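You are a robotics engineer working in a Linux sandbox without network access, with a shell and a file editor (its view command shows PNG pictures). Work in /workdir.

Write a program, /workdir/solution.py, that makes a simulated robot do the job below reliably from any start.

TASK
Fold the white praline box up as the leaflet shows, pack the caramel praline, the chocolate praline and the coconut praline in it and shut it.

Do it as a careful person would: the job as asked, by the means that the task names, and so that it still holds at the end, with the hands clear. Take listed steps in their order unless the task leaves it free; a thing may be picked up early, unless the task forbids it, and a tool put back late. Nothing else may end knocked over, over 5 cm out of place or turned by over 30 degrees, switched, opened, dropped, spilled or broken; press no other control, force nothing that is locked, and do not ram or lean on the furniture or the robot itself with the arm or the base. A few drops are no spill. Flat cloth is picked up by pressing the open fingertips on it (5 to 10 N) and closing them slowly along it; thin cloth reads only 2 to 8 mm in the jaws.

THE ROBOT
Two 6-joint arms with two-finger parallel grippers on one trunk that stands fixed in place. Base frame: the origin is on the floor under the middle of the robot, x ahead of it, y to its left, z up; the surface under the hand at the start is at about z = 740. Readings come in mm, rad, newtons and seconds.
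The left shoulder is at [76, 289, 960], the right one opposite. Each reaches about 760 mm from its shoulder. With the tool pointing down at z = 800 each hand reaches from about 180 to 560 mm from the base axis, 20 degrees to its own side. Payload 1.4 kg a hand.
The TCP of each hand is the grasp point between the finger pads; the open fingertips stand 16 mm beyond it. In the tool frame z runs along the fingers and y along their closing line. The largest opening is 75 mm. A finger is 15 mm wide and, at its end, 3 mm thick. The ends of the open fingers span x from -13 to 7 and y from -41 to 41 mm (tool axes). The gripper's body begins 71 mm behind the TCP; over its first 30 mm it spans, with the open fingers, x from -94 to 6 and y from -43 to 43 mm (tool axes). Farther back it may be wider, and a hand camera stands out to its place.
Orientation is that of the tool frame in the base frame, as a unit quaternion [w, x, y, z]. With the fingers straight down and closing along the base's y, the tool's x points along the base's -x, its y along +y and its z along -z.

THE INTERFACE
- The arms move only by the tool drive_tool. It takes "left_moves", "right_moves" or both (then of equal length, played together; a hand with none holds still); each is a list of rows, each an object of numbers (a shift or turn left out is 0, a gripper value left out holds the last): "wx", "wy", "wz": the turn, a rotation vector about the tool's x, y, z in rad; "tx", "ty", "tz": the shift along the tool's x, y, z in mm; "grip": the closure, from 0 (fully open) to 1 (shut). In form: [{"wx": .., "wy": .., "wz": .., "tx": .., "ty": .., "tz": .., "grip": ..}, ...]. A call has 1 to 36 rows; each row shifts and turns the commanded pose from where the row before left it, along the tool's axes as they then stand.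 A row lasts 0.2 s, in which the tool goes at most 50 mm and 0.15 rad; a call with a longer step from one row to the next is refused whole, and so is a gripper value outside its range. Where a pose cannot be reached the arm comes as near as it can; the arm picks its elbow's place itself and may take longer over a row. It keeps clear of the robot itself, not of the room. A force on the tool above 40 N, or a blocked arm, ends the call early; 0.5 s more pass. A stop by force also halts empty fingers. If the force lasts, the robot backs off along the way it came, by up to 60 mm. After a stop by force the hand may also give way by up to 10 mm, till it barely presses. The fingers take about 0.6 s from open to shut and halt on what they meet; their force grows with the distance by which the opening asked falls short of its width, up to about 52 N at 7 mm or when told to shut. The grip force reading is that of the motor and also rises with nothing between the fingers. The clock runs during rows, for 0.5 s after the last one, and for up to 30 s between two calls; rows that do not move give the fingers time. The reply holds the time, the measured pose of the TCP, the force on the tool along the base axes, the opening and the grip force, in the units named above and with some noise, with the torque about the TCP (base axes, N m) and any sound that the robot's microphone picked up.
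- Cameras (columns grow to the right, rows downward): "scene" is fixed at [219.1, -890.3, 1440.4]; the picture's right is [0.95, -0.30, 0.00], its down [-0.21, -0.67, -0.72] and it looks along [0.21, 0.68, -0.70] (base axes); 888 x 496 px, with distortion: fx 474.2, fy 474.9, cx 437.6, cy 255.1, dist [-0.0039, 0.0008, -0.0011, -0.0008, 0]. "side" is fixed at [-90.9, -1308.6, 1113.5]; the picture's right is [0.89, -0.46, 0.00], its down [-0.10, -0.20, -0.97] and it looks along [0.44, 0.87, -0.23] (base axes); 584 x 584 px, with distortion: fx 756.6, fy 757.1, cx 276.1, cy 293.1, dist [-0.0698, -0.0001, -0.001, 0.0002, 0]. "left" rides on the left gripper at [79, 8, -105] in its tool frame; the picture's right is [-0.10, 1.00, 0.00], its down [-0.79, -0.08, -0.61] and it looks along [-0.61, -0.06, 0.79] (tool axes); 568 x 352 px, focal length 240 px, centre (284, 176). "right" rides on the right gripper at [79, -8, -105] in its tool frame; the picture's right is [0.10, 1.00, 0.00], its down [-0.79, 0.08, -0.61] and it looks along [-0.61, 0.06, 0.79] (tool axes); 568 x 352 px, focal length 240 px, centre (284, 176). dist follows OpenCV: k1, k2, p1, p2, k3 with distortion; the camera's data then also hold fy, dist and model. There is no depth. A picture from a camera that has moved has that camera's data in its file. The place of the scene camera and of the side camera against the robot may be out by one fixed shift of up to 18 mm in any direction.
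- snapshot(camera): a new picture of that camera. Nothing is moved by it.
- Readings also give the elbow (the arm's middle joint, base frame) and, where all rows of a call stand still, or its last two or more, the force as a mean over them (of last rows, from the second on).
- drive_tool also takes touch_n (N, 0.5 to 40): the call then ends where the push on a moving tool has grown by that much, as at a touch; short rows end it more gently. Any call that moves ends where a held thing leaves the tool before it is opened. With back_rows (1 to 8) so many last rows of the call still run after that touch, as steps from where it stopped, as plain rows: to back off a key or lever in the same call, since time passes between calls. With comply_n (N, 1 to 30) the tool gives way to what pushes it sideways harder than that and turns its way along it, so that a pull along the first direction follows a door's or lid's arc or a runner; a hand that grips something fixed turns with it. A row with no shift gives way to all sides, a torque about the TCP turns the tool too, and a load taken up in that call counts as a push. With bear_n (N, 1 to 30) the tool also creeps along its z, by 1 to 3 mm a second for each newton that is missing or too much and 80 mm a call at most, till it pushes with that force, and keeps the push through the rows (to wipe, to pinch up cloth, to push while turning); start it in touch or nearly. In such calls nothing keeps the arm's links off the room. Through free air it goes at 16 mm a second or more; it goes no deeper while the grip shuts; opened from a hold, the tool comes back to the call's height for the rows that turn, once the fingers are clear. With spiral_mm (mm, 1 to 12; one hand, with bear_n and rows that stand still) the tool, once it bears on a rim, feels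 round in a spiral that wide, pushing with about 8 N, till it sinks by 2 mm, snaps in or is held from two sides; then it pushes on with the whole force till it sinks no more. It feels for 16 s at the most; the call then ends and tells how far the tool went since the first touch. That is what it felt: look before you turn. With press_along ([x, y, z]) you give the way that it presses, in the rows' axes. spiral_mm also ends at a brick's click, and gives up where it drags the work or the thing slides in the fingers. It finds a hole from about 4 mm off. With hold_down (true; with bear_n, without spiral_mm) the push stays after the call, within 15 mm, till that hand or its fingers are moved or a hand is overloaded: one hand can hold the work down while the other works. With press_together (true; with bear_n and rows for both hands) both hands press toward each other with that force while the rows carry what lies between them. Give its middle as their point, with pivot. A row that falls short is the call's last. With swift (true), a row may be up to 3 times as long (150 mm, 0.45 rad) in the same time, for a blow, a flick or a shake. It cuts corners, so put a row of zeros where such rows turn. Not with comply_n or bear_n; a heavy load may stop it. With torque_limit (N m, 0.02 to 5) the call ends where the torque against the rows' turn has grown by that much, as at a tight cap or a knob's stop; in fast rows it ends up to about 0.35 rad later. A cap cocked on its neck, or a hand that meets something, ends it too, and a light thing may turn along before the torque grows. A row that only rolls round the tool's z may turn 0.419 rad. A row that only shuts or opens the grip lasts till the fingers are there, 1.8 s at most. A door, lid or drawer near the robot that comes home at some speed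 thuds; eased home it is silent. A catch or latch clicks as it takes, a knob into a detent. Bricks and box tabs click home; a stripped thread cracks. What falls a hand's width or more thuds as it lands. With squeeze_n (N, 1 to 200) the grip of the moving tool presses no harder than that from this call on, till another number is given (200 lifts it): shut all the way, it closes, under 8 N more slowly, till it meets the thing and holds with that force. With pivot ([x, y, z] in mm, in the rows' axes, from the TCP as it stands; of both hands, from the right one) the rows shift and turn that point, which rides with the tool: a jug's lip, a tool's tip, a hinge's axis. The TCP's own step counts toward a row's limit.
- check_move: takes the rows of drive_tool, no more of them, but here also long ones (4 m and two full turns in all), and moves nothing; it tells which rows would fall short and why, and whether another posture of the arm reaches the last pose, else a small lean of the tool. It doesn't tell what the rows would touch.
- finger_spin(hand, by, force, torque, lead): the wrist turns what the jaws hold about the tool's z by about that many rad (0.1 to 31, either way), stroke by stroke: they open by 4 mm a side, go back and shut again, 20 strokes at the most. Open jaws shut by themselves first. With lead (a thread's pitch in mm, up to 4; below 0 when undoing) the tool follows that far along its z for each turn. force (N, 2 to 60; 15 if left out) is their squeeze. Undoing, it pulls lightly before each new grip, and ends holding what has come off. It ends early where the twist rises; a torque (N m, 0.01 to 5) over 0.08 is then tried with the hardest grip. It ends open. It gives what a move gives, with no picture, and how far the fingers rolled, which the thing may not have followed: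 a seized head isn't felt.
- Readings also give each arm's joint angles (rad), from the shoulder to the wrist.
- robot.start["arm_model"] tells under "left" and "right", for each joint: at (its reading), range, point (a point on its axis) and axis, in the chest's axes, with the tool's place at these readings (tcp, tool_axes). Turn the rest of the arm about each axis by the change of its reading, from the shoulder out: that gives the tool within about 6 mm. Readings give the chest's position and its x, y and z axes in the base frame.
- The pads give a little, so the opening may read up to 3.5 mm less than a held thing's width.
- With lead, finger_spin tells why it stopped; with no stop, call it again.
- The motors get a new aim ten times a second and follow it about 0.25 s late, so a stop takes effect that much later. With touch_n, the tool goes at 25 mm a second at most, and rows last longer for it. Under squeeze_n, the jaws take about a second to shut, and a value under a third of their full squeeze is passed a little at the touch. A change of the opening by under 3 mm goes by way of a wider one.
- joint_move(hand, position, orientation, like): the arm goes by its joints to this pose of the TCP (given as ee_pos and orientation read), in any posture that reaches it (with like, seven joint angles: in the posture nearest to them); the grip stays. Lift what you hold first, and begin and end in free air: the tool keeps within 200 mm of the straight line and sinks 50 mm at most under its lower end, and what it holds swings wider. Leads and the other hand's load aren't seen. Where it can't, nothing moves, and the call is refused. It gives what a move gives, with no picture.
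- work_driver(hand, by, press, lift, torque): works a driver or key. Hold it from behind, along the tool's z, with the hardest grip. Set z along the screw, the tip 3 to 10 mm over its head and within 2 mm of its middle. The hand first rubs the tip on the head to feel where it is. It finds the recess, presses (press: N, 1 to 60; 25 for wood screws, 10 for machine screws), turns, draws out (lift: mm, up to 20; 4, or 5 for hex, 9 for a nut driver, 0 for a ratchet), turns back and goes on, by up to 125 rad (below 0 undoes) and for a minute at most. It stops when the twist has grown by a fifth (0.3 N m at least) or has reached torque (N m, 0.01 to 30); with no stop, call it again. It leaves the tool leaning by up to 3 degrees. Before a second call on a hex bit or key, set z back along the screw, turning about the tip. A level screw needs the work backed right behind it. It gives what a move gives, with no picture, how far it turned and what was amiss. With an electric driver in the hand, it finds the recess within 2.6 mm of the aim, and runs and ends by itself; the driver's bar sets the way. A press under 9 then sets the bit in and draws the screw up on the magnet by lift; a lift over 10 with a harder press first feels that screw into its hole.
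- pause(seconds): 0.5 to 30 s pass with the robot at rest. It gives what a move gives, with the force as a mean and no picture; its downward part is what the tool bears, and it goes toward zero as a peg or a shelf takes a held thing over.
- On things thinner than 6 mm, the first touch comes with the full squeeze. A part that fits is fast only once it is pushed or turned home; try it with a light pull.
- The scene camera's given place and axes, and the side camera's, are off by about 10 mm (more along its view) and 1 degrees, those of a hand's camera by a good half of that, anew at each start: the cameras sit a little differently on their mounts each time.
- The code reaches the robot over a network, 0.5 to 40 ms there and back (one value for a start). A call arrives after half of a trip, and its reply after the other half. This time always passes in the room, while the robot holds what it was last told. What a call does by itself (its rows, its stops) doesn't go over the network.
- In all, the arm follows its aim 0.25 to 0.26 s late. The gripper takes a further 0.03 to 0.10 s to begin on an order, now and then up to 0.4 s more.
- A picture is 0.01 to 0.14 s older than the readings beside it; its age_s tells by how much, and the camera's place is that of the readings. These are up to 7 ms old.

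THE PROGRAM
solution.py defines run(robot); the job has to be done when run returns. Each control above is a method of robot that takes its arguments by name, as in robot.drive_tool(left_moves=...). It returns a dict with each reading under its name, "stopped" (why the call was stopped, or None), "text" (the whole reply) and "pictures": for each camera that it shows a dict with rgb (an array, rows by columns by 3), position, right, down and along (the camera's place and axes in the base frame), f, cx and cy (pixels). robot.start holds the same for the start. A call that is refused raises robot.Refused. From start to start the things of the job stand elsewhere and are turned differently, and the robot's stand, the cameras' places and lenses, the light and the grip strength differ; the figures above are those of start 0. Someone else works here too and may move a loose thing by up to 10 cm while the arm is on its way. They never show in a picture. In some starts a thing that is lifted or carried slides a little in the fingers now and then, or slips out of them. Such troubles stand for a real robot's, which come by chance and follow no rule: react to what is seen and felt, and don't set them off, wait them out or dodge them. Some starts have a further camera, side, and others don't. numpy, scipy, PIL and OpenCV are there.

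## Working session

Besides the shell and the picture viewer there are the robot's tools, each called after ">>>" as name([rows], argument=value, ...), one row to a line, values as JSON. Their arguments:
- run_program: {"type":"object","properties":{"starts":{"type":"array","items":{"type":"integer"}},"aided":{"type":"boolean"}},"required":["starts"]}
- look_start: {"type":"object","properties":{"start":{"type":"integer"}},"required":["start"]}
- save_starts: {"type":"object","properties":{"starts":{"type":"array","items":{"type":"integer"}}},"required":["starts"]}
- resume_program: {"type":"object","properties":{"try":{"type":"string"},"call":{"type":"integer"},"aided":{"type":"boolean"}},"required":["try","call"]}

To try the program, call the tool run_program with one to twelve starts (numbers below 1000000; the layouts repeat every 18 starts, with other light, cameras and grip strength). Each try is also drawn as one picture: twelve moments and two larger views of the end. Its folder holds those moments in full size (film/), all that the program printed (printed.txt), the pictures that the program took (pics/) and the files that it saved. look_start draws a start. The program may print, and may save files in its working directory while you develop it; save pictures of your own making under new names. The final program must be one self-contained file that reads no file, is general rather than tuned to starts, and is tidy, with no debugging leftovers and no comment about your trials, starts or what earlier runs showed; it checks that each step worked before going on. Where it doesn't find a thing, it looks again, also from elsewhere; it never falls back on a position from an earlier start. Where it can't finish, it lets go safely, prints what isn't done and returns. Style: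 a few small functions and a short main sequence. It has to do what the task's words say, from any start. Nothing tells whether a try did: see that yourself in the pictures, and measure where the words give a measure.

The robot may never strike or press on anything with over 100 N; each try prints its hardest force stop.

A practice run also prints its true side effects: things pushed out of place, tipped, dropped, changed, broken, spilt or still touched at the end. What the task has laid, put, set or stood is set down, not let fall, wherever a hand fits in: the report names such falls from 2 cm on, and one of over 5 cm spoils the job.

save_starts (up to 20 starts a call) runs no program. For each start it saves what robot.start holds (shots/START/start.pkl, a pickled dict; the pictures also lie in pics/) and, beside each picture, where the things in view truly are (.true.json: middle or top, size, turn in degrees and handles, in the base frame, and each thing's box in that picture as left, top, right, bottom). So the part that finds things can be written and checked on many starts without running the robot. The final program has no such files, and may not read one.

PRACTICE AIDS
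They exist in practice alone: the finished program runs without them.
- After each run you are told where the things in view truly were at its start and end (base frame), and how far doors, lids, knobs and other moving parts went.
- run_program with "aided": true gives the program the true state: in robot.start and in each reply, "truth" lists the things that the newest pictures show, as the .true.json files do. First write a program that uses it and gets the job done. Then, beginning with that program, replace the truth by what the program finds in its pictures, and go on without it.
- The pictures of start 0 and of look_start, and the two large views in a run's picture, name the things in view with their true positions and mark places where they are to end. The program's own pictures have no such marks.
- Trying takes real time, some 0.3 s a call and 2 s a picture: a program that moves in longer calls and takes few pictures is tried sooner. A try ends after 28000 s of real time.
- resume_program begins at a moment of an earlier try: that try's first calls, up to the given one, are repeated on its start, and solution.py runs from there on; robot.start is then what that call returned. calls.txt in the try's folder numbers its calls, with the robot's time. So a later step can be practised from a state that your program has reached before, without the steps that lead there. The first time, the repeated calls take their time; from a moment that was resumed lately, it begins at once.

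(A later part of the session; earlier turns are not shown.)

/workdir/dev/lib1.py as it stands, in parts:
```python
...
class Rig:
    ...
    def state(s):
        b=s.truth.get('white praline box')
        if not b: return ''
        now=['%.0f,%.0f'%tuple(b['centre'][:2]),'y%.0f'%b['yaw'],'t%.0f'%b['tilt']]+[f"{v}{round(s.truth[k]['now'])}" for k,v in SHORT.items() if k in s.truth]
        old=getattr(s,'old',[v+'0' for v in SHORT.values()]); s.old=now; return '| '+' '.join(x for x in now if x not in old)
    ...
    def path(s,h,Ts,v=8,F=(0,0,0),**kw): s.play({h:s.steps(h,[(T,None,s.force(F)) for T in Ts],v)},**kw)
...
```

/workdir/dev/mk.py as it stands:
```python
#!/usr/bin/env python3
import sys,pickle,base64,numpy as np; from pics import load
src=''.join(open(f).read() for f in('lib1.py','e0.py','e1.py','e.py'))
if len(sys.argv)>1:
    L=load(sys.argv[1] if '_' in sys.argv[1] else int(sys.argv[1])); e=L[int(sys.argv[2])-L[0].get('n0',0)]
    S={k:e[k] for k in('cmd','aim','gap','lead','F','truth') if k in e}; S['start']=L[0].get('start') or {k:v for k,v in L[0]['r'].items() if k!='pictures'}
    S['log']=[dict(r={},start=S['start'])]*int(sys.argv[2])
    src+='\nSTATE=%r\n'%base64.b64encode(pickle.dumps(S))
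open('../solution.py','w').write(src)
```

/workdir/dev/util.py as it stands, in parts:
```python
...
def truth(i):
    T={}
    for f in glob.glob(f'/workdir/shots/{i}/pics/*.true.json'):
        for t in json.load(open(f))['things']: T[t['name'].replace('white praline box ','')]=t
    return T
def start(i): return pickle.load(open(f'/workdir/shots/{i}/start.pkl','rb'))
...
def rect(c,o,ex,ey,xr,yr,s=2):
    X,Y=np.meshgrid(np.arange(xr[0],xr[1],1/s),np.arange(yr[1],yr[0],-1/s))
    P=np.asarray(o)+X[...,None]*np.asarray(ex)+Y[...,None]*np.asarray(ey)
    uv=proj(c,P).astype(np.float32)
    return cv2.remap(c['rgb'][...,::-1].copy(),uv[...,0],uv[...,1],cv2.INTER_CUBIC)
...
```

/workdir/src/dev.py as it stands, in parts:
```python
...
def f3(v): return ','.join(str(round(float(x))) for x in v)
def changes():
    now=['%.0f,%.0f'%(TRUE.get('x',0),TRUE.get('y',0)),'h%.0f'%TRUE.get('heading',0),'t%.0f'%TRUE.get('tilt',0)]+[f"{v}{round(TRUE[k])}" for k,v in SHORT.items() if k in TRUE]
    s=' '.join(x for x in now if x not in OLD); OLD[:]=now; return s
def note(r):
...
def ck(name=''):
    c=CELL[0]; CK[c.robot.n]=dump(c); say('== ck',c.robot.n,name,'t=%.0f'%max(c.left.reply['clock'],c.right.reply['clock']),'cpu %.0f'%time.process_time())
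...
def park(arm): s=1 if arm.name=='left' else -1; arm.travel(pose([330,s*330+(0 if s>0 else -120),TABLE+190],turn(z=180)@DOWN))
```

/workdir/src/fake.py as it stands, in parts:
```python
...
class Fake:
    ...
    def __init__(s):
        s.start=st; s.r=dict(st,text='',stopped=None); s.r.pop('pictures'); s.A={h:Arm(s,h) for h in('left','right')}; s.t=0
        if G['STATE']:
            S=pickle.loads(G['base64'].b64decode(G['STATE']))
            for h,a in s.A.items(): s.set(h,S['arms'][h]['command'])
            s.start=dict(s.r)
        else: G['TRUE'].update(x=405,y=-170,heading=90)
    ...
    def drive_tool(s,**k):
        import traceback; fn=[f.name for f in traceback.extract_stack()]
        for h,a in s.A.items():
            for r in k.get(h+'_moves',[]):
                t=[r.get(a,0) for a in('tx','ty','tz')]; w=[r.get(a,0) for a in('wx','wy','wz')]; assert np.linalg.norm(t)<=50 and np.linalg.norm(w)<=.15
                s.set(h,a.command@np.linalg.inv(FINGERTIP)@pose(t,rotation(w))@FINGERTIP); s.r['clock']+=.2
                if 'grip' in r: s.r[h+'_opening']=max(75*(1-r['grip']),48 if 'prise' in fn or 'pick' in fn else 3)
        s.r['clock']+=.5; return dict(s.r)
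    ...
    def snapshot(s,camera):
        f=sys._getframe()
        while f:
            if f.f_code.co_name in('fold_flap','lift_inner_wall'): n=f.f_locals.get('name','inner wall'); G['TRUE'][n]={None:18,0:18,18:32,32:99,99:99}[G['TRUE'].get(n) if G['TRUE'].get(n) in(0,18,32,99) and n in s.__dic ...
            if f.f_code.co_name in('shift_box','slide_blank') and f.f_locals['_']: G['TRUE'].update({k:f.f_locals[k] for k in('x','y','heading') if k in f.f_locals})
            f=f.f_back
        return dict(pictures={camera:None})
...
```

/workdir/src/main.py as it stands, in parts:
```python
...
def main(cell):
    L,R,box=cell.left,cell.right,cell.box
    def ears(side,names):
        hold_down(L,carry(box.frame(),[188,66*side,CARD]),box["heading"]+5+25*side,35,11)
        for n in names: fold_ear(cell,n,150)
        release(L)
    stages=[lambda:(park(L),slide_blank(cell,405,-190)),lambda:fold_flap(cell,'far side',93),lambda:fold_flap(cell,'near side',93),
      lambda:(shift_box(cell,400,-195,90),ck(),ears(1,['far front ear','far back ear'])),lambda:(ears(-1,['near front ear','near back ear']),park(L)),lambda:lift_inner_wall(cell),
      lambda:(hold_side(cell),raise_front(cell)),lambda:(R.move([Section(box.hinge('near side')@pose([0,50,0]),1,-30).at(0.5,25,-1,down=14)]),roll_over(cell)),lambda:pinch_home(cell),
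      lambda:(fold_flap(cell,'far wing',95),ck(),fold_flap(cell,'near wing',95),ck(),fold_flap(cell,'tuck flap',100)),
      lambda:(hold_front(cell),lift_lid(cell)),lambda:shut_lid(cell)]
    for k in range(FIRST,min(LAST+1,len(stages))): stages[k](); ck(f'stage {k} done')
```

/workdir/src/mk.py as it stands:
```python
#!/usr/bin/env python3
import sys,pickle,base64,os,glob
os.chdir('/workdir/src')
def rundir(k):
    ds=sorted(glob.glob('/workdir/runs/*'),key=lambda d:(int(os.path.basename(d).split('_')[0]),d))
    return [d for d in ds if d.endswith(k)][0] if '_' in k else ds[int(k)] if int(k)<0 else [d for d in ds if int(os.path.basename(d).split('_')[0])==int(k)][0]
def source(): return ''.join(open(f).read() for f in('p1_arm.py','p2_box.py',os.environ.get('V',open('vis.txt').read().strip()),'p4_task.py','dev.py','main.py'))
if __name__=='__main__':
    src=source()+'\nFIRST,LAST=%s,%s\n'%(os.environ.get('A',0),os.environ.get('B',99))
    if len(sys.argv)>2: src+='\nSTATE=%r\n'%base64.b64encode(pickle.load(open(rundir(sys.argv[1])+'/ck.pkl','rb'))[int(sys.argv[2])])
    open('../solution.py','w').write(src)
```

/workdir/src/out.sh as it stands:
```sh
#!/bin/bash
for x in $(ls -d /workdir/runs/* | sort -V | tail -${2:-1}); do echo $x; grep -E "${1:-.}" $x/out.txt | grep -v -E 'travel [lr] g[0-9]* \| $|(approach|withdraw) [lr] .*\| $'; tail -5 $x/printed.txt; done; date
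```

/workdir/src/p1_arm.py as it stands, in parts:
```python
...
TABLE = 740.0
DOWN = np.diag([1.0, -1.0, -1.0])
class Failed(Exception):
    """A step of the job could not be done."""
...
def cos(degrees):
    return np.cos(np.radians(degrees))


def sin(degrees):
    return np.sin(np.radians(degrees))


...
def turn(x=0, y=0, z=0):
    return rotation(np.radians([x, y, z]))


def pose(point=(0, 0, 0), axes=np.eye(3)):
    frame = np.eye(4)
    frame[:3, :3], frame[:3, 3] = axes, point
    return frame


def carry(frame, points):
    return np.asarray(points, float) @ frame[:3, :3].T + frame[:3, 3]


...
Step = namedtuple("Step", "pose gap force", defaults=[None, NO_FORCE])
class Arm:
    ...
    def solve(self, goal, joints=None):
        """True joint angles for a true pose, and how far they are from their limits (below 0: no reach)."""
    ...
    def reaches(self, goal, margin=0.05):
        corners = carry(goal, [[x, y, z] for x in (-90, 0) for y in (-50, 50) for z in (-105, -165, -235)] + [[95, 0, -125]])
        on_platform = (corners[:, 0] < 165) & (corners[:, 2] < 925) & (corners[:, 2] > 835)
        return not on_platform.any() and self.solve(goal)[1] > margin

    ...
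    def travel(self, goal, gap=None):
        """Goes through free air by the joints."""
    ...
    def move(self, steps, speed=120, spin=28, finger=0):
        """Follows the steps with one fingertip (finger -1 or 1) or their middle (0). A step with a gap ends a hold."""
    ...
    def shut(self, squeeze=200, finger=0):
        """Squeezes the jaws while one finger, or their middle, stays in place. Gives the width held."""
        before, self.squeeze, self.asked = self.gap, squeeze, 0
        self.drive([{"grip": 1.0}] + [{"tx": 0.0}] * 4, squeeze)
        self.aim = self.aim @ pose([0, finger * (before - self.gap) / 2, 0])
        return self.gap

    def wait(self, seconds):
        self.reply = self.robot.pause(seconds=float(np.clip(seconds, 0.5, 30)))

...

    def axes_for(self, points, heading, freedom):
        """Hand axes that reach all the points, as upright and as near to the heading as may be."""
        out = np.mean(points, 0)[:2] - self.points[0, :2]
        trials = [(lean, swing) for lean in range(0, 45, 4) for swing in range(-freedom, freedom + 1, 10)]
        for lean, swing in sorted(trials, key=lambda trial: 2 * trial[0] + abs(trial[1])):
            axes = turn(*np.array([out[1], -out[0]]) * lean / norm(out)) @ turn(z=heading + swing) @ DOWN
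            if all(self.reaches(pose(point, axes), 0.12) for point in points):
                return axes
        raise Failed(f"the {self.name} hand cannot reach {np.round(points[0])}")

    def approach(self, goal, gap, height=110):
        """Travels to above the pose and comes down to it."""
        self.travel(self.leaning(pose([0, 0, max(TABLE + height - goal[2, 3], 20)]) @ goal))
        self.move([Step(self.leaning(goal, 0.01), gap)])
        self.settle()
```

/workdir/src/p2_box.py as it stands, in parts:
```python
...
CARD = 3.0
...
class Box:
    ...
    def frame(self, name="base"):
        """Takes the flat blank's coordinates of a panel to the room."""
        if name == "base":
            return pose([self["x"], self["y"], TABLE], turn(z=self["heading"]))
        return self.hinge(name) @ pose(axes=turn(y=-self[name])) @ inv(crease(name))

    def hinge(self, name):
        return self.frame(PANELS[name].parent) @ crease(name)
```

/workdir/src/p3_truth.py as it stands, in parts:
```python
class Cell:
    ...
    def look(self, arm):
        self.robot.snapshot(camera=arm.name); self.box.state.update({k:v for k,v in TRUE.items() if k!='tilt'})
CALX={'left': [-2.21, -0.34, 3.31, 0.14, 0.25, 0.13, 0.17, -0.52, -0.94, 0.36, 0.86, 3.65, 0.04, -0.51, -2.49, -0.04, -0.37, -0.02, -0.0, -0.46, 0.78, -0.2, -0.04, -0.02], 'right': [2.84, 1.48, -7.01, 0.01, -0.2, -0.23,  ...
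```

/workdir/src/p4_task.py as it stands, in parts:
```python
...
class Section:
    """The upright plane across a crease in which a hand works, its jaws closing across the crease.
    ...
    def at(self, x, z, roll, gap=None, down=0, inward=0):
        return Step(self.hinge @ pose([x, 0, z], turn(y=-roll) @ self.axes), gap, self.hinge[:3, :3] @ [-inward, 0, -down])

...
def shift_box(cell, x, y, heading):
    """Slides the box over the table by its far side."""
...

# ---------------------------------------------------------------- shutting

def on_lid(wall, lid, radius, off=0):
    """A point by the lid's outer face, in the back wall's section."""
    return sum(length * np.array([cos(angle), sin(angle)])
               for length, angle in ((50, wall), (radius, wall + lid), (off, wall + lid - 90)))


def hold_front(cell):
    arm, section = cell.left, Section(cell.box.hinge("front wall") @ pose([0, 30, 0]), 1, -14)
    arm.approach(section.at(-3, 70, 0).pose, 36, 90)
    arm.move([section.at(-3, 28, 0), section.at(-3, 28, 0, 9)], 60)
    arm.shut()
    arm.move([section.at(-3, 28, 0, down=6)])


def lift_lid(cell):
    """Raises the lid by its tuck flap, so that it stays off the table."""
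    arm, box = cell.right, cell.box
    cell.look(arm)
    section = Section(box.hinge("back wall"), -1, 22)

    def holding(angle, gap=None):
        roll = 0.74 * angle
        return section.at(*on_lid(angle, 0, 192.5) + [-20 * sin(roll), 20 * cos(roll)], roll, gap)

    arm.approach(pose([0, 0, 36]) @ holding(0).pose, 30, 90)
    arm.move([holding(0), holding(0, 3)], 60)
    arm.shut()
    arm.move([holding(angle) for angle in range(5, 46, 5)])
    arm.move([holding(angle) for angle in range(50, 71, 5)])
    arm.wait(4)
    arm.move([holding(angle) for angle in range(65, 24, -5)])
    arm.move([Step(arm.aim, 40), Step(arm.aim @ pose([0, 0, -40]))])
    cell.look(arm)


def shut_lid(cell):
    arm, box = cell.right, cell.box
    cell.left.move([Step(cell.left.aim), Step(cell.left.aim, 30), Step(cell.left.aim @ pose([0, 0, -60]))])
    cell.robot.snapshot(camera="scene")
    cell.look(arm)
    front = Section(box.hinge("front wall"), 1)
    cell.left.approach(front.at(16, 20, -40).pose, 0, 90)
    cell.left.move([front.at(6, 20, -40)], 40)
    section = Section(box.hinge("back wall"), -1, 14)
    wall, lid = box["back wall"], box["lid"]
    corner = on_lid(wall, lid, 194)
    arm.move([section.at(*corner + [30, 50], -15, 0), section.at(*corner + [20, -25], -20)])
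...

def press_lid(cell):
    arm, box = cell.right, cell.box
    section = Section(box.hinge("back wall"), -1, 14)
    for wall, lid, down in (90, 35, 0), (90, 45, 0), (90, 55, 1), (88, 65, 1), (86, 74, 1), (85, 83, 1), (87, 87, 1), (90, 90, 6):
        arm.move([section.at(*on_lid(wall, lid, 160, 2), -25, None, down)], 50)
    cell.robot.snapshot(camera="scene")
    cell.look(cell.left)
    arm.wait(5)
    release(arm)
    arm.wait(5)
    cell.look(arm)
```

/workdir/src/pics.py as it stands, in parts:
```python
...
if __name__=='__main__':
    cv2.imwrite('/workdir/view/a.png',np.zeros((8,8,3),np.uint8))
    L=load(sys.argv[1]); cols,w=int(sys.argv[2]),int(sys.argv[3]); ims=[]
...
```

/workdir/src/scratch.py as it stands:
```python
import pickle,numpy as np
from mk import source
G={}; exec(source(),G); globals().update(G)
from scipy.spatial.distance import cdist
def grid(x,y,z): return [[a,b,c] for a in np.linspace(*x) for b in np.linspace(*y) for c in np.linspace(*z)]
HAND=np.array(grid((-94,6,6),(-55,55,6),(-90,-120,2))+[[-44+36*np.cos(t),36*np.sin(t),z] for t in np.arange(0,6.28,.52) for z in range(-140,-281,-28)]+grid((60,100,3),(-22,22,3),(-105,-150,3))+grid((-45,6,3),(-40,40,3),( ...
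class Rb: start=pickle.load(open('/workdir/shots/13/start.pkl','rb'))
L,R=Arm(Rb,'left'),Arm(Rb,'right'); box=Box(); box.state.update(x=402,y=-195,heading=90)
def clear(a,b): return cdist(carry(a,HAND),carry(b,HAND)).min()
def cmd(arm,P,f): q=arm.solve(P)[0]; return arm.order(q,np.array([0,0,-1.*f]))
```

```bash
cd /workdir/src && cat > /tmp/s1.py <<'E'
import sys; sys.path.insert(0,'/workdir/src')
from scratch import *
print(np.degrees(R.limits).round().tolist())
for bx,by in((395,-200),(430,-200),(395,-130),(430,-130),(400,-60)):
    box.state.update(x=bx,y=by)
    for outer in(-1,1):
      for lean in(0,10,20,30):
        s=Section(box.hinge('back wall'),outer,lean); r=[]
        for a in range(0,96,10):
            P=s.at(*on_lid(a,0,192.5)+[-20*sin(a),20*cos(a)],a).pose; q,m=R.solve(P); r.append(round(m,2) if R.reaches(P,-2) else 'x')
        print(bx,by,outer,lean,*r)
E
python3 /tmp/s1.py
```

```text
[[-148.0, 173.0], [-88.0, 118.0], [2.0, 175.0], [-88.0, 88.0], [2.0, 178.0], [-118.0, 118.0]]
395 -200 -1 0 0.66 0.71 0.72 0.69 0.62 0.47 0.21 -0.19 -0.66 -1.05
395 -200 -1 10 0.9 0.95 0.97 0.95 0.89 0.68 0.48 0.19 -0.42 -0.93
395 -200 -1 20 1.14 1.11 1.02 0.96 0.93 0.73 0.5 0.29 0.0 -0.82
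395 -200 -1 30 1.04 0.93 0.84 0.77 0.74 0.73 0.56 0.32 0.12 -0.72
395 -200 1 0 -0.39 -0.46 -0.56 -0.67 -0.84 -1.08 -0.73 -0.26 -0.48 -0.75
395 -200 1 10 -0.34 -0.39 -0.46 -0.54 -0.65 -0.83 -1.04 -0.54 -0.3 -0.66
395 -200 1 20 -0.3 -0.34 -0.38 -0.43 -0.49 -0.59 -0.76 -1.04 -0.23 -0.57
395 -200 1 30 -0.29 -0.3 -0.31 -0.33 -0.35 -0.39 -0.44 -0.55 -0.95 -0.16
430 -200 -1 0 0.55 0.6 0.62 0.61 0.54 0.4 0.15 -0.27 -0.8 -1.35
430 -200 -1 10 0.82 0.87 0.9 0.89 0.85 0.68 0.48 0.19 -0.46 -1.08
430 -200 -1 20 1.08 1.13 1.15 1.12 0.96 0.73 0.5 0.3 0.12 -0.94
430 -200 -1 30 1.17 1.06 0.97 0.91 0.87 0.82 0.57 0.34 0.13 -0.82
430 -200 1 0 -0.44 -0.52 -0.6 -0.71 -0.86 -1.08 -0.76 -0.32 -0.54 -0.85
430 -200 1 10 -0.4 -0.45 -0.51 -0.59 -0.69 -0.83 -1.08 -0.64 -0.3 -0.74
430 -200 1 20 -0.37 -0.4 -0.44 -0.47 -0.53 -0.6 -0.73 -0.99 -0.45 -0.65
430 -200 1 30 -0.36 -0.37 -0.38 -0.38 -0.39 -0.41 -0.43 -0.47 -0.59 -0.09
395 -130 -1 0 0.76 0.75 0.7 0.6 0.45 0.22 -0.1 -0.5 -0.92 -1
395 -130 -1 10 1.01 0.99 0.95 0.86 0.73 0.52 0.21 -0.24 -0.72 -1.14
395 -130 -1 20 1.01 0.95 0.92 0.92 0.87 0.64 0.45 0.11 -0.49 -0.99
395 -130 -1 30 0.83 0.76 0.73 0.72 0.75 0.67 0.45 0.27 -0.13 -0.87
395 -130 1 0 -0.55 -0.64 -0.77 -0.93 -1.02 -0.73 -0.38 -0.36 -0.65 -0.91
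395 -130 1 10 -0.5 -0.58 -0.67 -0.8 -0.97 -0.93 -0.56 -0.15 -0.51 -0.8
395 -130 1 20 -0.47 -0.52 -0.58 -0.67 -0.79 -0.98 -0.86 -0.36 -0.34 -0.7
395 -130 1 30 -0.45 -0.47 -0.5 -0.55 -0.61 -0.72 -0.92 -0.82 -0.08 -0.61
430 -130 -1 0 0.66 0.66 0.61 0.53 0.38 0.16 -0.18 -0.63 -1 -1
430 -130 -1 10 0.93 0.92 0.88 0.81 0.69 0.49 0.19 -0.27 -0.85 -1
430 -130 -1 20 1.17 1.11 1.08 1.08 0.87 0.65 0.46 0.16 -0.51 -1.15
430 -130 -1 30 0.97 0.9 0.87 0.86 0.89 0.68 0.46 0.27 0.03 -0.98
430 -130 1 0 -0.59 -0.69 -0.8 -0.94 -1.03 -0.76 -0.43 -0.4 -0.73 -1.03
430 -130 1 10 -0.56 -0.63 -0.71 -0.82 -0.97 -0.97 -0.65 -0.22 -0.56 -0.89
430 -130 1 20 -0.53 -0.57 -0.63 -0.69 -0.79 -0.94 -0.96 -0.52 -0.33 -0.78
430 -130 1 30 -0.53 -0.54 -0.55 -0.58 -0.62 -0.69 -0.82 -1.05 -0.34 -0.68
400 -60 -1 0 0.81 0.74 0.63 0.47 0.26 -0.03 -0.39 -0.88 -1 -1
400 -60 -1 10 1.07 0.99 0.88 0.73 0.52 0.24 -0.13 -0.58 -1 -1
400 -60 -1 20 0.9 0.88 0.91 0.98 0.8 0.54 0.17 -0.31 -0.84 -1
400 -60 -1 30 0.7 0.68 0.71 0.77 0.8 0.58 0.41 0.04 -0.58 -1.15
400 -60 1 0 -0.75 -0.87 -1.01 -0.96 -0.73 -0.45 -0.25 -0.57 -0.87 -1.22
400 -60 1 10 -0.72 -0.81 -0.93 -1.07 -0.86 -0.58 -0.26 -0.39 -0.72 -1.03
400 -60 1 20 -0.69 -0.76 -0.84 -0.97 -1.02 -0.76 -0.43 -0.18 -0.57 -0.89
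400 -60 1 30 -0.68 -0.71 -0.76 -0.84 -0.95 -1.02 -0.7 -0.26 -0.39 -0.78
```

```bash
cd /workdir/dev && cat util.py | head -40; cat > /tmp/s2.py <<'E'
import sys; sys.path.insert(0,'/workdir/dev')
from util import *
import numpy as np
for i in range(18):
    T=truth(i)
    if isinstance(T,list): T={t['name']:t for t in T}
    b=T['white praline box']; bo=T['praline board']; s=''
    for n in('caramel','chocolate','coconut'):
        c=T[n+' praline']['centre']; s+=' (%d,%d|L%d R%d)'%(c[0],c[1],np.hypot(c[0]-60,c[1]-300),np.hypot(c[0]-60,c[1]+300))
    o=[f"{k[:8]}({v['centre'][0]:.0f},{v['centre'][1]:.0f})" for k,v in T.items() if 'praline' not in k and 'centre' in v]
    print(i,'box %d,%d h%d'%(*b['centre'][:2],(b['yaw']-90)%360),'board y%d'%bo['yaw'],s,*o)
E
python3 /tmp/s2.py
```

```text
import json,glob,pickle,cv2,numpy as np
def truth(i):
    T={}
    for f in glob.glob(f'/workdir/shots/{i}/pics/*.true.json'):
        for t in json.load(open(f))['things']: T[t['name'].replace('white praline box ','')]=t
    return T
def start(i): return pickle.load(open(f'/workdir/shots/{i}/start.pkl','rb'))
def proj(c,P):
    d=np.asarray(P,float)-np.asarray(c['position'])
    z=d@np.asarray(c['along']); x=d@np.asarray(c['right'])/z; y=d@np.asarray(c['down'])/z
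    if 'dist' in c:
        k1,k2,p1,p2,k3=c['dist']; r=x*x+y*y; s=1+k1*r+k2*r*r+k3*r**3
        x,y=x*s+2*p1*x*y+p2*(r+2*x*x), y*s+p1*(r+2*y*y)+2*p2*x*y
    return np.stack([c['f']*x+c['cx'],c.get('fy',c['f'])*y+c['cy']],-1)
def rect(c,o,ex,ey,xr,yr,s=2):
    X,Y=np.meshgrid(np.arange(xr[0],xr[1],1/s),np.arange(yr[1],yr[0],-1/s))
    P=np.asarray(o)+X[...,None]*np.asarray(ex)+Y[...,None]*np.asarray(ey)
    uv=proj(c,P).astype(np.float32)
    return cv2.remap(c['rgb'][...,::-1].copy(),uv[...,0],uv[...,1],cv2.INTER_CUBIC)
def loadpic(p):
    c=json.load(open(p.replace('.png','.json'))); c['rgb']=cv2.imread(p)[...,::-1].copy()
    for k in('position','right','down','along'): c[k]=np.array(c[k],float)
    return c
def grid(im,xr,yr,s,step=10,lab=50):
    im=(255*(im/255.)**0.6).astype(np.uint8); o=im.copy()
    for x in range(int(np.ceil(xr[0]/step))*step,xr[1],step):
        u=int((x-xr[0])*s); cv2.line(o,(u,0),(u,im.shape[0]),(255,0,0) if x%lab else (0,0,255),1)
    for y in range(int(np.ceil(yr[0]/step))*step,yr[1],step):
        v=int((yr[1]-y)*s); cv2.line(o,(0,v),(im.shape[1],v),(255,0,0) if y%lab else (0,0,255),1)
    im=cv2.addWeighted(im,0.8,o,0.2,0)
    for x in range(int(np.ceil(xr[0]/lab))*lab,xr[1],lab): cv2.putText(im,str(x),(int((x-xr[0])*s),12),0,0.45,(0,120,0),1)
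    for y in range(int(np.ceil(yr[0]/lab))*lab,yr[1],lab): cv2.putText(im,str(y),(0,int((yr[1]-y)*s)),0,0.45,(0,120,0),1)
    return im
0 box 493,-252 h64 board y20  (463,53|L472 R535) (436,128|L413 R569) (408,203|L361 R611) right fr(440,-84) right si(384,-199) right ba(329,-313) inner wa(573,-87) wall top(561,-112) front wa(549,-138) back wal(438,-366) right li(283,-430) lid(385,-475) left sid(603,-305)
1 box 390,-150 h93 board y-145  (306,267|L248 R618) (352,202|L308 R580) (397,136|L374 R551) right fr(263,-29) right si(269,-156) front wa(385,-24) wall top(383,5) inner wa(382,32) right ba(275,-282) left fro(506,-18) left sid(512,-145) back wal(396,-277) red napk(601,360)
2 box 312,-199 h62 board y92  (481,121|L457 R595) (401,118|L386 R539) (321,115|L319 R490) right fr(265,-29) inner wa(398,-37) wall top(385,-62) front wa(372,-87) right si(205,-141) left sid(420,-256) back wal(253,-310) left fro(480,-143) left bac(360,-367) red napk(551,310)
3 box 288,-202 h106 board y-174  (338,266|L280 R630) (346,187|L307 R564) (355,107|L352 R502) front wa(253,-80) left fro(369,-45) wall top(245,-53) inner wa(237,-26) left sid(405,-167) right si(172,-236) back wal(324,-323) left bac(440,-289) right ba(207,-357)
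4 box 483,-75 h78 board y94  (741,232|L684 R864) (662,227|L606 R800) (582,222|L527 R738) right si(364,-49) right ba(338,-172) right fr(391,76) inner wa(522,104) wall top(516,77) back wal(456,-198) front wa(510,49) right li(321,-297) lid(431,-317) left sid(602,-100)Traceback (most recent call last):
  File "/tmp/s2.py", line 7, in <module>
    b=T['white praline box']; bo=T['praline board']; s=''
                                 ~^^^^^^^^^^^^^^^^^
KeyError: 'praline board'
```

```bash
cd /workdir/dev && cat > /tmp/s2.py <<'E'
import sys; sys.path.insert(0,'/workdir/dev')
from util import *
import numpy as np
for i in range(18):
    T=truth(i)
    b=T['white praline box']; bo=T.get('praline board'); s=''
    for n in('caramel','chocolate','coconut'):
        if n+' praline' not in T: continue
        c=T[n+' praline']['centre']; s+=' (%d,%d|L%d)'%(c[0],c[1],np.hypot(c[0]-60,c[1]-300))
    o=[f"{k[:8]}({v['centre'][0]:.0f},{v['centre'][1]:.0f})" for k,v in T.items() if 'praline' not in v['name'] and 'centre' in v]
    print(i,'box %d,%d h%d'%(*b['centre'][:2],(b['yaw']-90)%360),s,*o)
print(T['caramel praline'],T['praline board'])
E
python3 /tmp/s2.py; python3 - <<'E'
import sys; sys.path.insert(0,'/workdir/dev')
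from util import *
ims=[]
for i in range(18):
    c=start(i)['pictures']['scene']; im=rect(c,[0,0,740],[0,-1,0],[1,0,0],(-550,750),(80,900),0.3)
    for x in(200,400,600,800): cv2.line(im,(0,int((900-x)*.3)),(8,int((900-x)*.3)),(0,0,255),1)
    for y in range(-600,600,200): cv2.line(im,(int((550-y)*.3),246),(int((550-y)*.3),238 if y else 228),(0,0,255),1)
    cv2.putText(im,str(i),(12,14),0,.5,(0,255,0),1); ims.append(im)
cv2.imwrite('/workdir/view/a.png',np.vstack([np.hstack(ims[k:k+3]) for k in range(0,18,3)]))
E
```

```text
0 box 493,-252 h64  (463,53|L472) (436,128|L413) (408,203|L361)
1 box 390,-150 h93  (306,267|L248) (352,202|L308) (397,136|L374) red napk(601,360)
2 box 312,-199 h62  (481,121|L457) (401,118|L386) (321,115|L319) red napk(551,310)
3 box 288,-202 h106  (338,266|L280) (346,187|L307) (355,107|L352)
4 box 483,-75 h78  (741,232|L684) (662,227|L606) (582,222|L527)
5 box 434,-189 h61  (306,178|L274) (368,127|L353) (430,77|L432)
6 box 424,-199 h63  (424,173|L385) (362,123|L350) (300,72|L331)
7 box 386,-9 h82  (342,279|L282) (419,259|L361) (497,239|L441)
8 box 498,-171 h68  (420,169|L383) (498,186|L452) (577,203|L526)
9 box 430,-209 h118  (390,89|L391) (470,90|L460) (550,90|L533)
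10 box 467,-289 h100  (446,72|L448) (526,61|L523) (605,49|L600)
11 box 497,-98 h87  (500,341|L441) (516,262|L457) (531,184|L485)
12 box 491,-151 h75  (504,151|L468) (431,183|L389) (358,215|L309)
13 box 404,-51 h89  (478,294|L418) (398,289|L338) (318,283|L258)
14 box 473,-218 h86  (485,287|L425) (482,208|L431) (480,128|L453)
15 box 421,-200 h80  (366,266|L307) (325,197|L284) (283,129|L281) red napk(601,310)
16 box 393,-98 h60  (308,348|L252) (296,269|L238) (283,190|L248)
17 box 444,-284 h72  (339,197|L297) (346,117|L339) (353,38|L393)
{'name': 'caramel praline', 'centre': [339.0, 197.0, 758.0], 'size': [54.0, 52.0, 17.0], 'yaw': 5.0, 'tilt': 0, 'foot_top_z': [750.0, 767.0], 'box': [382, 108, 428, 148]} {'name': 'praline board', 'centre': [346.0, 117.0, 745.0], 'size': [100.0, 240.0, 10.0], 'yaw': -175.0, 'tilt': 0, 'foot_top_z': [740.0, 750.0], 'box': [249, 82, 442, 172]}
```

View /workdir/view/a.png

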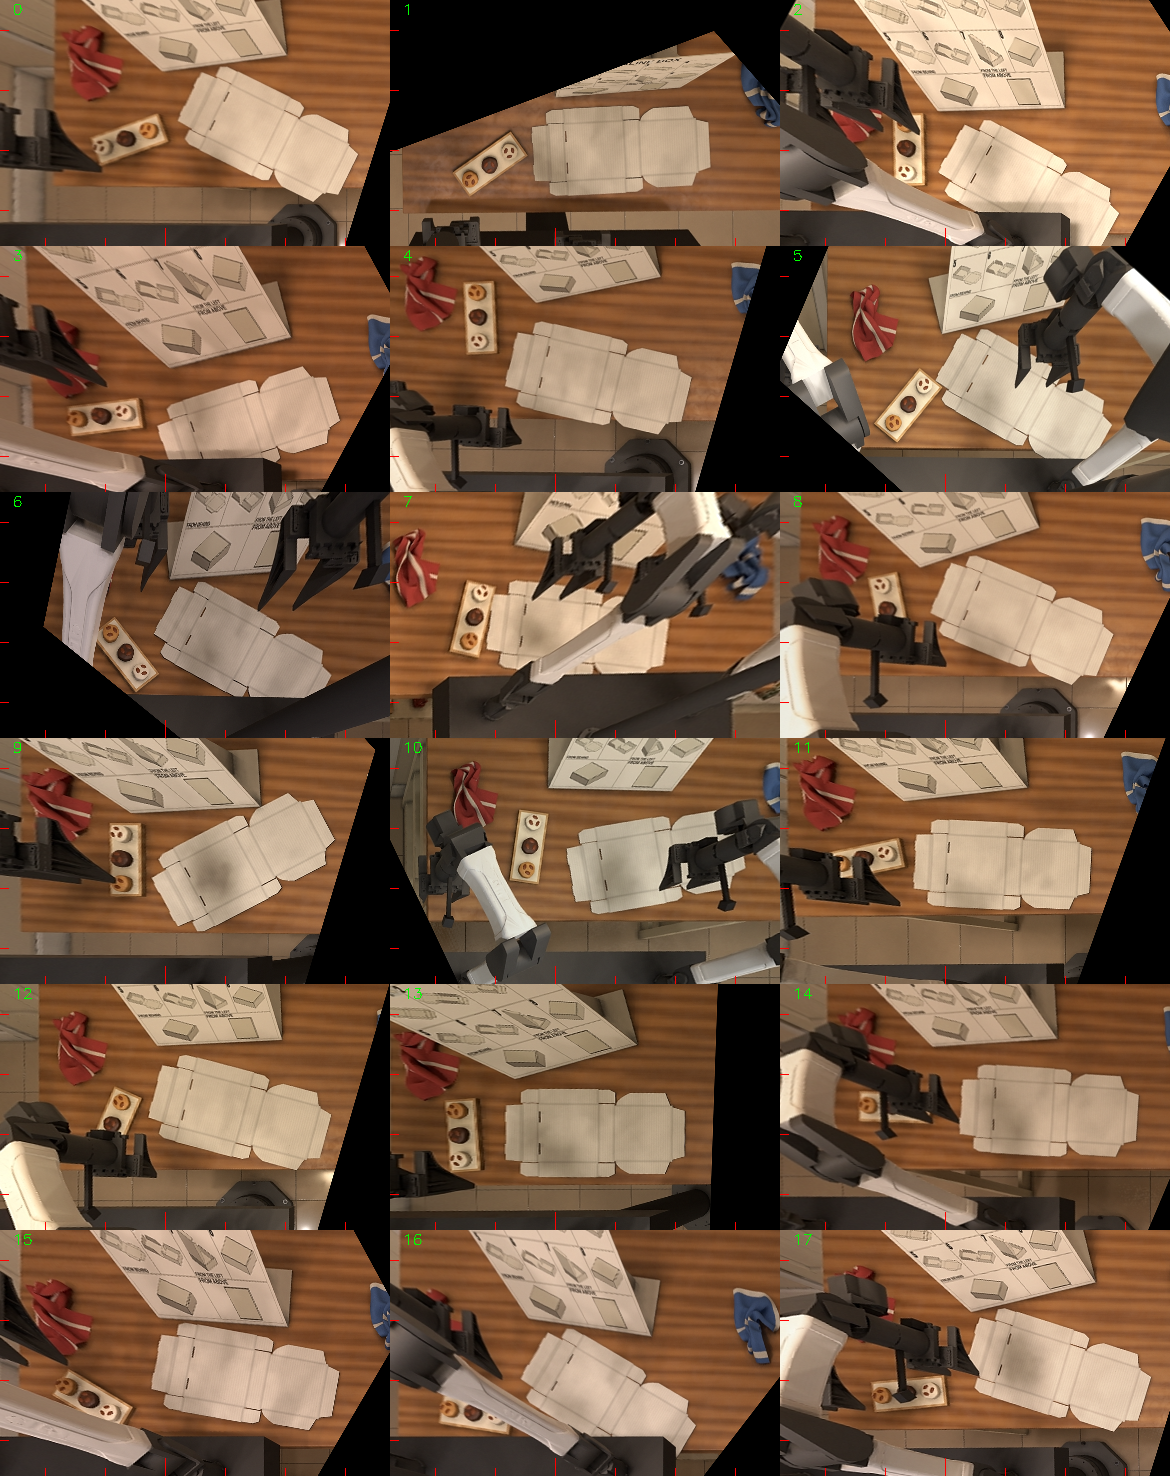

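```bash
cd /workdir/src && cat > /tmp/s1.py <<'E'
import sys; sys.path.insert(0,'/workdir/src')
from scratch import *
def ok(p,leans,up=80):
    out=np.degrees(np.arctan2(p[1]-300,p[0]-60)); r=[]
    for lean in leans:
        sw=[s for s in range(-110,111,10) if all(L.reaches(pose([*p,z],turn(z=out+s)@turn(y=-lean)@turn(z=180)@DOWN),.08) for z in(748,748+up))]
        r.append(f"{lean}:{(min(sw),max(sw),len(sw)) if sw else '-'}")
    return ' '.join(r)
for d in(470,500,525,550,575,600,625): print(d,ok([60+d*.62,300-d*.785],range(0,41,5)))
for p in((741,232),(662,227),(283,190),(296,269),(283,129),(300,72)): print(p,ok(p,range(0,61,10),50))
E
python3 /tmp/s1.py
```

```text
470 0:(-110, 110, 23) 5:(-110, 110, 23) 10:(-110, 110, 23) 15:(-110, 110, 23) 20:(-100, 100, 21) 25:(-100, 100, 21) 30:(-100, 100, 21) 35:(-90, 90, 19) 40:(-90, 90, 19)
500 0:(-110, 110, 10) 5:(-110, 110, 18) 10:(-110, 110, 23) 15:(-100, 100, 21) 20:(-90, 90, 19) 25:(-90, 90, 19) 30:(-90, 90, 19) 35:(-90, 90, 19) 40:(-80, 80, 17)
525 0:(-110, 110, 2) 5:- 10:- 15:(-70, 70, 15) 20:(-70, 80, 16) 25:(-80, 80, 17) 30:(-80, 80, 17) 35:(-80, 80, 17) 40:(-80, 80, 17)
550 0:- 5:- 10:- 15:- 20:(-40, 40, 9) 25:(-60, 60, 13) 30:(-60, 60, 13) 35:(-70, 70, 15) 40:(-70, 70, 15)
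575 0:- 5:- 10:- 15:- 20:- 25:(-30, 30, 7) 30:(-50, 50, 11) 35:(-50, 50, 11) 40:(-60, 60, 13)
600 0:- 5:- 10:- 15:- 20:- 25:- 30:(-30, 30, 7) 35:(-40, 40, 9) 40:(-50, 50, 11)
625 0:- 5:- 10:- 15:- 20:- 25:- 30:- 35:(-20, 20, 5) 40:(-30, 30, 7)
(741, 232) 0:- 10:- 20:- 30:- 40:- 50:(-20, 20, 5) 60:(-40, 40, 9)
(662, 227) 0:- 10:- 20:- 30:(-20, 20, 5) 40:(-50, 50, 11) 50:(-60, 60, 13) 60:(-60, 60, 13)
(283, 190) 0:(-110, 110, 23) 10:(-110, 110, 23) 20:(-100, 100, 15) 30:(-90, 90, 12) 40:(-80, 80, 14) 50:(-80, -50, 4) 60:(-60, -50, 2)
(296, 269) 0:(-110, 110, 23) 10:(-110, 110, 23) 20:(-100, 100, 20) 30:(-90, 90, 14) 40:(-80, 80, 12) 50:(-70, 70, 3) 60:(-60, -60, 1)
(283, 129) 0:(-110, 110, 23) 10:(-110, 110, 23) 20:(-100, 100, 16) 30:(-100, 100, 14) 40:(-90, 90, 19) 50:(-80, -30, 6) 60:(-70, -40, 4)
(300, 72) 0:(-110, 110, 23) 10:(-110, 110, 23) 20:(-100, 100, 21) 30:(-100, 100, 17) 40:(-90, 90, 19) 50:(-80, -20, 7) 60:(-70, -30, 5)
```

```bash
cd /workdir/src && python3 - <<'E'
s=open('p1_arm.py').read()
a=s.index('    def axes_for'); b=s.index('    def approach')
s=s[:a]+s[b:]
open('p1_arm.py','w').write(s)
s=open('p4_task.py').read()
a=s.index('# ---------------------------------------------------------------- shutting'); 
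s=s[:a]+'''# ---------------------------------------------------------------- packing

SPOTS = [(-33, 36), (40, -36), (42, 38)]
CARRY_HEIGHT = TABLE + 75


def grip_pose(arm, point, least_lean, others):
    """A pose for a praline at this point, and its lean. The jaws stay level and clear of the other pralines."""
    out = point - arm.points[0]
    for lean in range(least_lean, 56, 3):
        grips = [pose(point, turn(z=np.degrees(np.arctan2(out[1], out[0])) + swing) @ turn(y=-lean) @ turn(z=180) @ DOWN)
                 for swing in (0, 15, -15, 30, -30, 45, -45)]
        grips = [grip for grip in grips if arm.reaches(grip, 0.03) and arm.reaches(drawn_back(grip), 0.03)]
        if grips:
            return max(grips, key=lambda grip: min([55] + [norm(carry(grip, [0, y, 0]) - other)
                                                          for y in (-40, 40) for other in others])), lean
    raise Failed(f"the {arm.name} hand cannot reach {point.round()}")


def drawn_back(grip):
    rise = CARRY_HEIGHT - grip[2, 3]
    return pose([*-0.6 * rise * grip[:2, 2], rise]) @ grip


def pack(cell, name, spot):
    arm, others = cell.left, [point for other, point in cell.pralines.items() if other != name]
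    target = carry(cell.box.frame(), [*spot, CARD + 4])
    grip, lean = grip_pose(arm, cell.pralines[name] - [0, 0, 4.5], grip_pose(arm, target, 0, others)[1], others)
    place, _ = grip_pose(arm, target, min(lean, 24), others)
    arm.travel(drawn_back(grip), 75)
    cell.look(arm)
    arm.move([Step(pose([0, 0, 20]) @ grip), Step(grip), Step(grip, 60)], 70)
    if not 40 < arm.shut(12) < 60:
        raise Failed("no praline")
    arm.move([Step(pose([0, 0, 20]) @ grip), Step(drawn_back(grip))], 70)
    cell.look(arm)
    arm.move([Step(drawn_back(place))], 150)
    cell.look(arm)
    arm.move([Step(pose([0, 0, 20]) @ place), Step(place), Step(place, force=np.array([0, 0, -2.0]))], 60)
    arm.move([Step(place, 66), Step(pose([0, 0, 20]) @ place), Step(drawn_back(place))], 70)
    cell.look(arm)


'''+s[a:]
a=s.index('def hold_front'); b=s.index('def press_lid')
s=s[:a]+'''def hold_front(cell):
    arm, section = cell.left, Section(cell.box.hinge("front wall") @ pose([0, 30, 0]), 1, -14)
    arm.approach(section.at(-3, 70, 0).pose, 36, 90)
    arm.move([section.at(-3, 28, 0), section.at(-3, 28, 0, 9)], 60)
    arm.shut()
    arm.move([section.at(-3, 28, 0, down=6)])


def back_up(cell):
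    """Sets the left fingertips against the front wall, so that the box cannot slide away."""
    front = Section(cell.box.hinge("front wall"), 1)
    cell.left.approach(front.at(12, 28, -40).pose, 0, 90)
    cell.left.move([front.at(5, 28, -40)], 40)


def lift_lid(cell):
    """Raises the lid by its tuck flap, so that it stays off the table."""
    arm, box = cell.right, cell.box
    cell.look(arm)
    section = Section(box.hinge("back wall"), -1, 24)

    def holding(angle, gap=None):
        return section.at(*on_lid(angle, 0, 192.5, -21), angle, gap)

    arm.approach(pose([0, 0, 36]) @ holding(0).pose, 30, 90)
    arm.move([holding(0), holding(0, 3)], 60)
    arm.shut()
    arm.move([holding(angle) for angle in range(4, 45, 4)])
    arm.move([holding(angle) for angle in range(48, 69, 4)])
    arm.wait(4)
    arm.move([holding(angle) for angle in range(64, 23, -4)])
    arm.move([Step(arm.aim, 40), Step(arm.aim @ pose([0, 0, -40]))])
    cell.robot.snapshot(camera="scene")
    cell.look(arm)


def shut_lid(cell):
    arm, box = cell.right, cell.box
    section = Section(box.hinge("back wall"), -1, 14)
    wall, lid = box["back wall"], box["lid"]
    corner = on_lid(wall, lid, 194)
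    arm.move([section.at(*corner + [30, 50], -15, 0), section.at(*corner + [20, -25], -25)])
    arm.move([section.at(*on_lid(angle, lid, 194) + [-6, -25], -25) for angle in np.linspace(wall, 88 - lid, 8)], 80)
    arm.move([section.at(*on_lid(90, angle, 160, 3), -25) for angle in (15, 25)], 80)
    ck()
    press_lid(cell)


'''+s[b:]
open('p4_task.py','w').write(s)
s=open('main.py').read().replace("lambda:(hold_front(cell),lift_lid(cell)),","lambda:(shift_box(cell,400,-130,90),park(R),ck(),cell.robot.snapshot(camera='scene'),cell.look(L),[pack(cell,n,s) for n,s in zip(('coconut','chocolate','caramel'),SPOTS)]),lambda:(back_up(cell),lift_lid(cell)),")
open('main.py','w').write(s)
s=open('p3_truth.py').read().replace("if k!='tilt'})\n","if k!='tilt'})\n        self.pralines={n:np.array(THINGS[n+' praline']['centre']) for n in('coconut','chocolate','caramel') if n+' praline' in THINGS}\n")
open('p3_truth.py','w').write(s)
s=open('dev.py').read().replace("if k in TRUE]\n","if k in TRUE]+[n[:3]+f3(THINGS[n+' praline']['centre'])+'t%.0f'%THINGS[n+' praline'].get('tilt',0) for n in('coconut','chocolate','caramel') if n+' praline' in THINGS]\n")
open('dev.py','w').write(s)
E
A=10 B=12 ./mk.py 55 299 && python3 fake.py
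```

```text
== ck 310  t=14 cpu 1
EXC Failed: no praline ['run:749', 'main:785', '<lambda>:784', 'pack:623']
== ck 317 end t=20 cpu 1
clearance {}
```

```bash
cd /workdir/src && sed -i "s/'pick' in fn/'pick' in fn or 'pack' in fn/" fake.py && python3 fake.py
```

```text
== ck 310  t=14 cpu 1
== ck 348 stage 10 done t=61 cpu 2
== ck 363 stage 11 done t=84 cpu 2
== ck 366  t=95 cpu 2
== ck 381 stage 12 done t=115 cpu 2
== ck 381 end t=115 cpu 2
clearance {4: (7, 378, array([  0., -25.,   0.]), array([ 0., 25.,  0.]))}
```

>>> resume_program(try="055_start13", call=299, aided=true)

```text
start 13: the program ran to its end; ended at 767 s after 82 calls; force stops 0; side effects: treat box front is still touched; treat box lid is still touched; picture: runs/056_start13/film.png
truly, at the start (base frame, mm): white praline box middle [404.0, -51.0, 741.0], turned 179.0 degrees; caramel praline middle [478.0, 294.0, 758.0], turned -86.0 degrees; white praline box inside top [404.0, -53.0, 743.0], turned 179.0 degrees; chocolate praline middle [398.0, 289.0, 758.0], turned -46.0 degrees; coconut praline middle [318.0, 283.0, 758.0], turned -6.0 degrees; white praline box right side middle [283.0, -50.0, 741.0], turned to 0.0 degrees (shut 90.0, open 0.0); praline board middle [398.0, 289.0, 745.0], turned 94.0 degrees; white praline box right front ear middle [284.0, 78.0, 741.0], turned to -0.0 degrees (shut 90.0, open 0.0); white praline box right back ear middle [281.0, -176.0, 741.0], turned to 0.0 degrees (shut 90.0, open 0.0); white praline box inner wall middle [406.0, 132.0, 741.0], turned to 0.0 degrees (shut 90.0, open 0.0); white praline box front wall middle [405.0, 76.0, 741.0], turned to -0.0 degrees (shut 90.0, open 0.0); white praline box wall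 top middle [406.0, 104.0, 741.0], turned to -0.0 degrees (shut 90.0, open 0.0); white praline box back wall middle [403.0, -178.0, 741.0], turned to -0.0 degrees (shut 90.0, open 0.0); white praline box left side middle [526.0, -52.0, 741.0], turned to 0.0 degrees (shut 90.0, open 0.0); white praline box right lid wing middle [290.0, -301.0, 741.0], turned to 0.0 degrees (shut 90.0, open 0.0); white praline box left front ear middle [527.0, 75.0, 741.0], turned to -0.0 degrees (shut 90.0, open 0.0)
truly, at the end (base frame, mm): white praline box middle [407.0, -120.0, 741.0], turned -180.0 degrees; caramel praline middle [369.0, -79.0, 751.0], turned -121.0 degrees; white praline box inside top [407.0, -122.0, 743.0], turned -180.0 degrees; chocolate praline middle [439.0, -80.0, 751.0], turned -90.0 degrees; coconut praline middle [369.0, -157.0, 751.0], turned -58.0 degrees; white praline box front wall middle [406.0, -18.0, 767.0], turned to 89.4 degrees (shut 90.0, open 0.0); white praline box wall top middle [406.0, -22.0, 791.0], turned to 91.8 degrees (shut 90.0, open 0.0); white praline box inner wall middle [406.0, -26.0, 767.0], turned to 87.4 degrees (shut 90.0, open 0.0); white praline box lid flap middle [406.0, -29.0, 815.0], turned to 90.6 degrees (shut 90.0, open 0.0); white praline box lid middle [407.0, -127.0, 814.0], turned to 76.3 degrees (shut 90.0, open 0.0); white praline box right lid wing middle [315.0, -120.0, 795.0], turned to 91.6 degrees (shut 90.0, open 0.0); white praline box left lid wing middle [498.0, -119.0, 795.0], turned to 92.6 degrees (shut 90.0, open 0.0); white praline box right side middle [310.0, -121.0, 767.0], turned to 89.3 degrees (shut 90.0, open 0.0); white praline box left side middle [503.0, -120.0, 767.0], turned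 to 89.6 degrees (shut 90.0, open 0.0); white praline box back wall middle [407.0, -222.0, 767.0], turned to 90.5 degrees (shut 90.0, open 0.0); white praline box right back ear middle [338.0, -219.0, 767.0], turned to 90.0 degrees (shut 90.0, open 0.0)
truly, parts that move: white praline box right side turns from 90 (shut) to 0 (open) degrees: 0 at the start, 0 to 89.3 on the way, 89.3 at the end; white praline box right front ear turns from 90 (shut) to 0 (open) degrees: -0 at the start, -0 to 89.6 on the way, 89.6 at the end; white praline box right back ear turns from 90 (shut) to 0 (open) degrees: 0 at the start, 0 to 91.5 on the way, 90 at the end; white praline box inner wall turns from 90 (shut) to 0 (open) degrees: 0 at the start, 0 to 99.9 on the way, 87.4 at the end; white praline box front wall turns from 90 (shut) to 0 (open) degrees: -0 at the start, -0 to 89.6 on the way, 89.4 at the end; white praline box wall top turns from 90 (shut) to 0 (open) degrees: -0 at the start, -0 to 91.8 on the way, 91.8 at the end; white praline box back wall turns from 90 (shut) to 0 (open) degrees: -0 at the start, -0.1 to 90.6 on the way, 90.5 at the end; white praline box left side turns from 90 (shut) to 0 (open) degrees: 0 at the start, 0 to 89.7 on the way, 89.6 at the end
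```

```bash
cd /workdir/src && ./out.sh
```

```text
/workdir/runs/056_start13
303 shift_box/take_flap r e 2,2,0 F -1,0,2 g16 | 
304 shift_box/take_flap r e 0,3,-4 F 0,5,9 g2 | 392,-202
305 take_flap/shut r e 1,2,-3 F -1,3,9 g2/58 | 
306 shift_box r e 3,2,0 F -2,8,1 g2/58 | 399,-130 h90
307 shift_box r e 2,2,0 F 0,0,1 g40 | 
== ck 310  t=665 cpu 1
314 pack/travel l e -1,-1,1 F 1,-3,0 g75 | 
316 pack l e 2,5,-2 F -1,0,3 g60 | 
317 pack/shut l e 2,5,-3 F -1,1,2 g51/11 | coc318,286,758t0
318 pack l e 2,1,0 F -1,1,-4 g51/11 | coc313,286,823t1
320 pack l e 0,3,1 F 15,9,-1 g51/11 | coc357,-154,822t1
322 pack l e 1,5,-2 F -4,-4,5 g51/11 | coc362,-163,751t0
323 pack l e 2,7,-9 F 5,4,-3 g66 | 400,-128 coc363,-162,751t0
326 pack/travel l e 3,1,-2 F 0,-5,-1 g75 | 
328 pack l e -2,2,-2 F 1,0,1 g60 | 
329 pack/shut l e -2,3,-3 F 0,0,2 g51/12 | 
330 pack l e -2,0,-1 F -1,-3,-5 g51/12 | cho393,289,822t0
332 pack l e -3,3,3 F 0,-2,0 g51/11 | cho430,-84,825t1
334 pack l e 0,4,-3 F 8,9,2 g51/10 | cho434,-88,752t0
335 pack l e 0,4,-3 F -1,-2,-3 g66 | 401,-128 cho434,-88,751t0
338 pack/travel l e 7,0,-3 F 0,-6,-1 g75 | 
340 pack l e -1,3,-4 F 1,3,2 g60 | 
341 pack/shut l e -2,3,-4 F 1,1,2 g51/11 | car478,295,758t0
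342 pack l e -2,2,-4 F 2,1,-3 g51/12 | car478,295,820t0
344 pack l e 1,0,-1 F -5,-6,-1 g51/12 | car363,-83,822t1
346 pack l e 2,0,-4 F 2,1,6 g51/12 | car364,-85,752t1
347 pack l e 2,-3,-3 F -8,-8,0 g66 | 400,-130 coc362,-163,751t0 cho433,-88,751t0 car363,-86,751t0
== ck 348 stage 10 done t=714 cpu 2
349 approach/travel l g66 | 404,-118 h89 coc365,-153,751t0 cho437,-78,751t0 car368,-75,751t0
351 back_up l e 3,3,-2 F 4,5,2 g0 | 403,-122 coc365,-156,751t0 cho437,-82,751t0 car367,-79,751t0
355 lift_lid r e 1,3,-3 F 1,1,2 g3 | 404,-122 TF90 coc365,-157,751t0
356 lift_lid/shut r e 1,3,-3 F -1,0,1 g2/58 | 
357 lift_lid r e -3,2,2 F -3,5,0 g2/58 | 404,-123 t2 BW30 LID14 TF89 coc366,-157,756t2 cho438,-83,753t2 car368,-80,753t2
358 lift_lid r e -1,0,1 F -8,4,0 g2/58 | 405,-122 t0 BW57 LID13 TF87 coc367,-157,752t0 cho438,-82,752t0 car368,-80,752t0
359 pause 4.0 | BW59 LID12
360 lift_lid r e -2,1,-1 F 1,0,2 g2/58 | 404,-123 BW24 LID0 TF90 coc366,-158,751t0 cho438,-83,751t0 car368,-80,751t0
361 lift_lid r e -1,1,1 F -2,-4,-2 g40 | FB88 LID-1
== ck 363 stage 11 done t=736 cpu 2
364 shut_lid r e 0,1,-1 F 0,0,2 g0 | 
365 shut_lid r e -3,2,-4 F -2,-7,2 g0 | 406,-122 h90 BW80 LID11 coc369,-157,751t0 cho438,-81,751t0 car369,-80,751t0
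366 shut_lid r e -4,0,-3 F -2,-4,4 g0 | BW90 LID23
== ck 366  t=746 cpu 2
367 shut_lid/press_lid r e -3,1,-4 F -1,-3,3 g0 | LID34
368 shut_lid/press_lid r e -4,1,-3 F -2,-1,2 g0 | LID44
369 shut_lid/press_lid r e -3,2,-5 F -2,-1,5 g0 | LID55
370 shut_lid/press_lid r e -2,2,-5 F -1,-2,3 g0 | LID63 coc369,-158,751t0
371 shut_lid/press_lid r e -1,3,-4 F -1,0,3 g0 | LID70
372 shut_lid/press_lid r e -2,3,1 F -4,1,6 g0 | LID76
373 shut_lid/press_lid r e -6,2,17 F -7,3,16 g0 | cho439,-81,751t0
374 shut_lid/press_lid r e -10,5,28 F -12,8,28 g0 | FW89 WT88 IW91 BW91 LID77 coc369,-157,751t0 cho439,-80,751t0 car369,-79,751t0
375 snaps  | NB90
377 pause 5.0 | NB91 WT92 IW88
378 press_lid/release r e -8,2,32 F -11,6,24 g0 | NB92 IW87 TF91
379 release/withdraw r e -3,3,0 F -2,2,-2 g0 | NB90 BW90 LID76
380 pause 5.0 | 407,-122
== ck 381 stage 12 done t=767 cpu 2
== ck 381 end t=767 cpu 2
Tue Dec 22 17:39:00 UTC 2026
```

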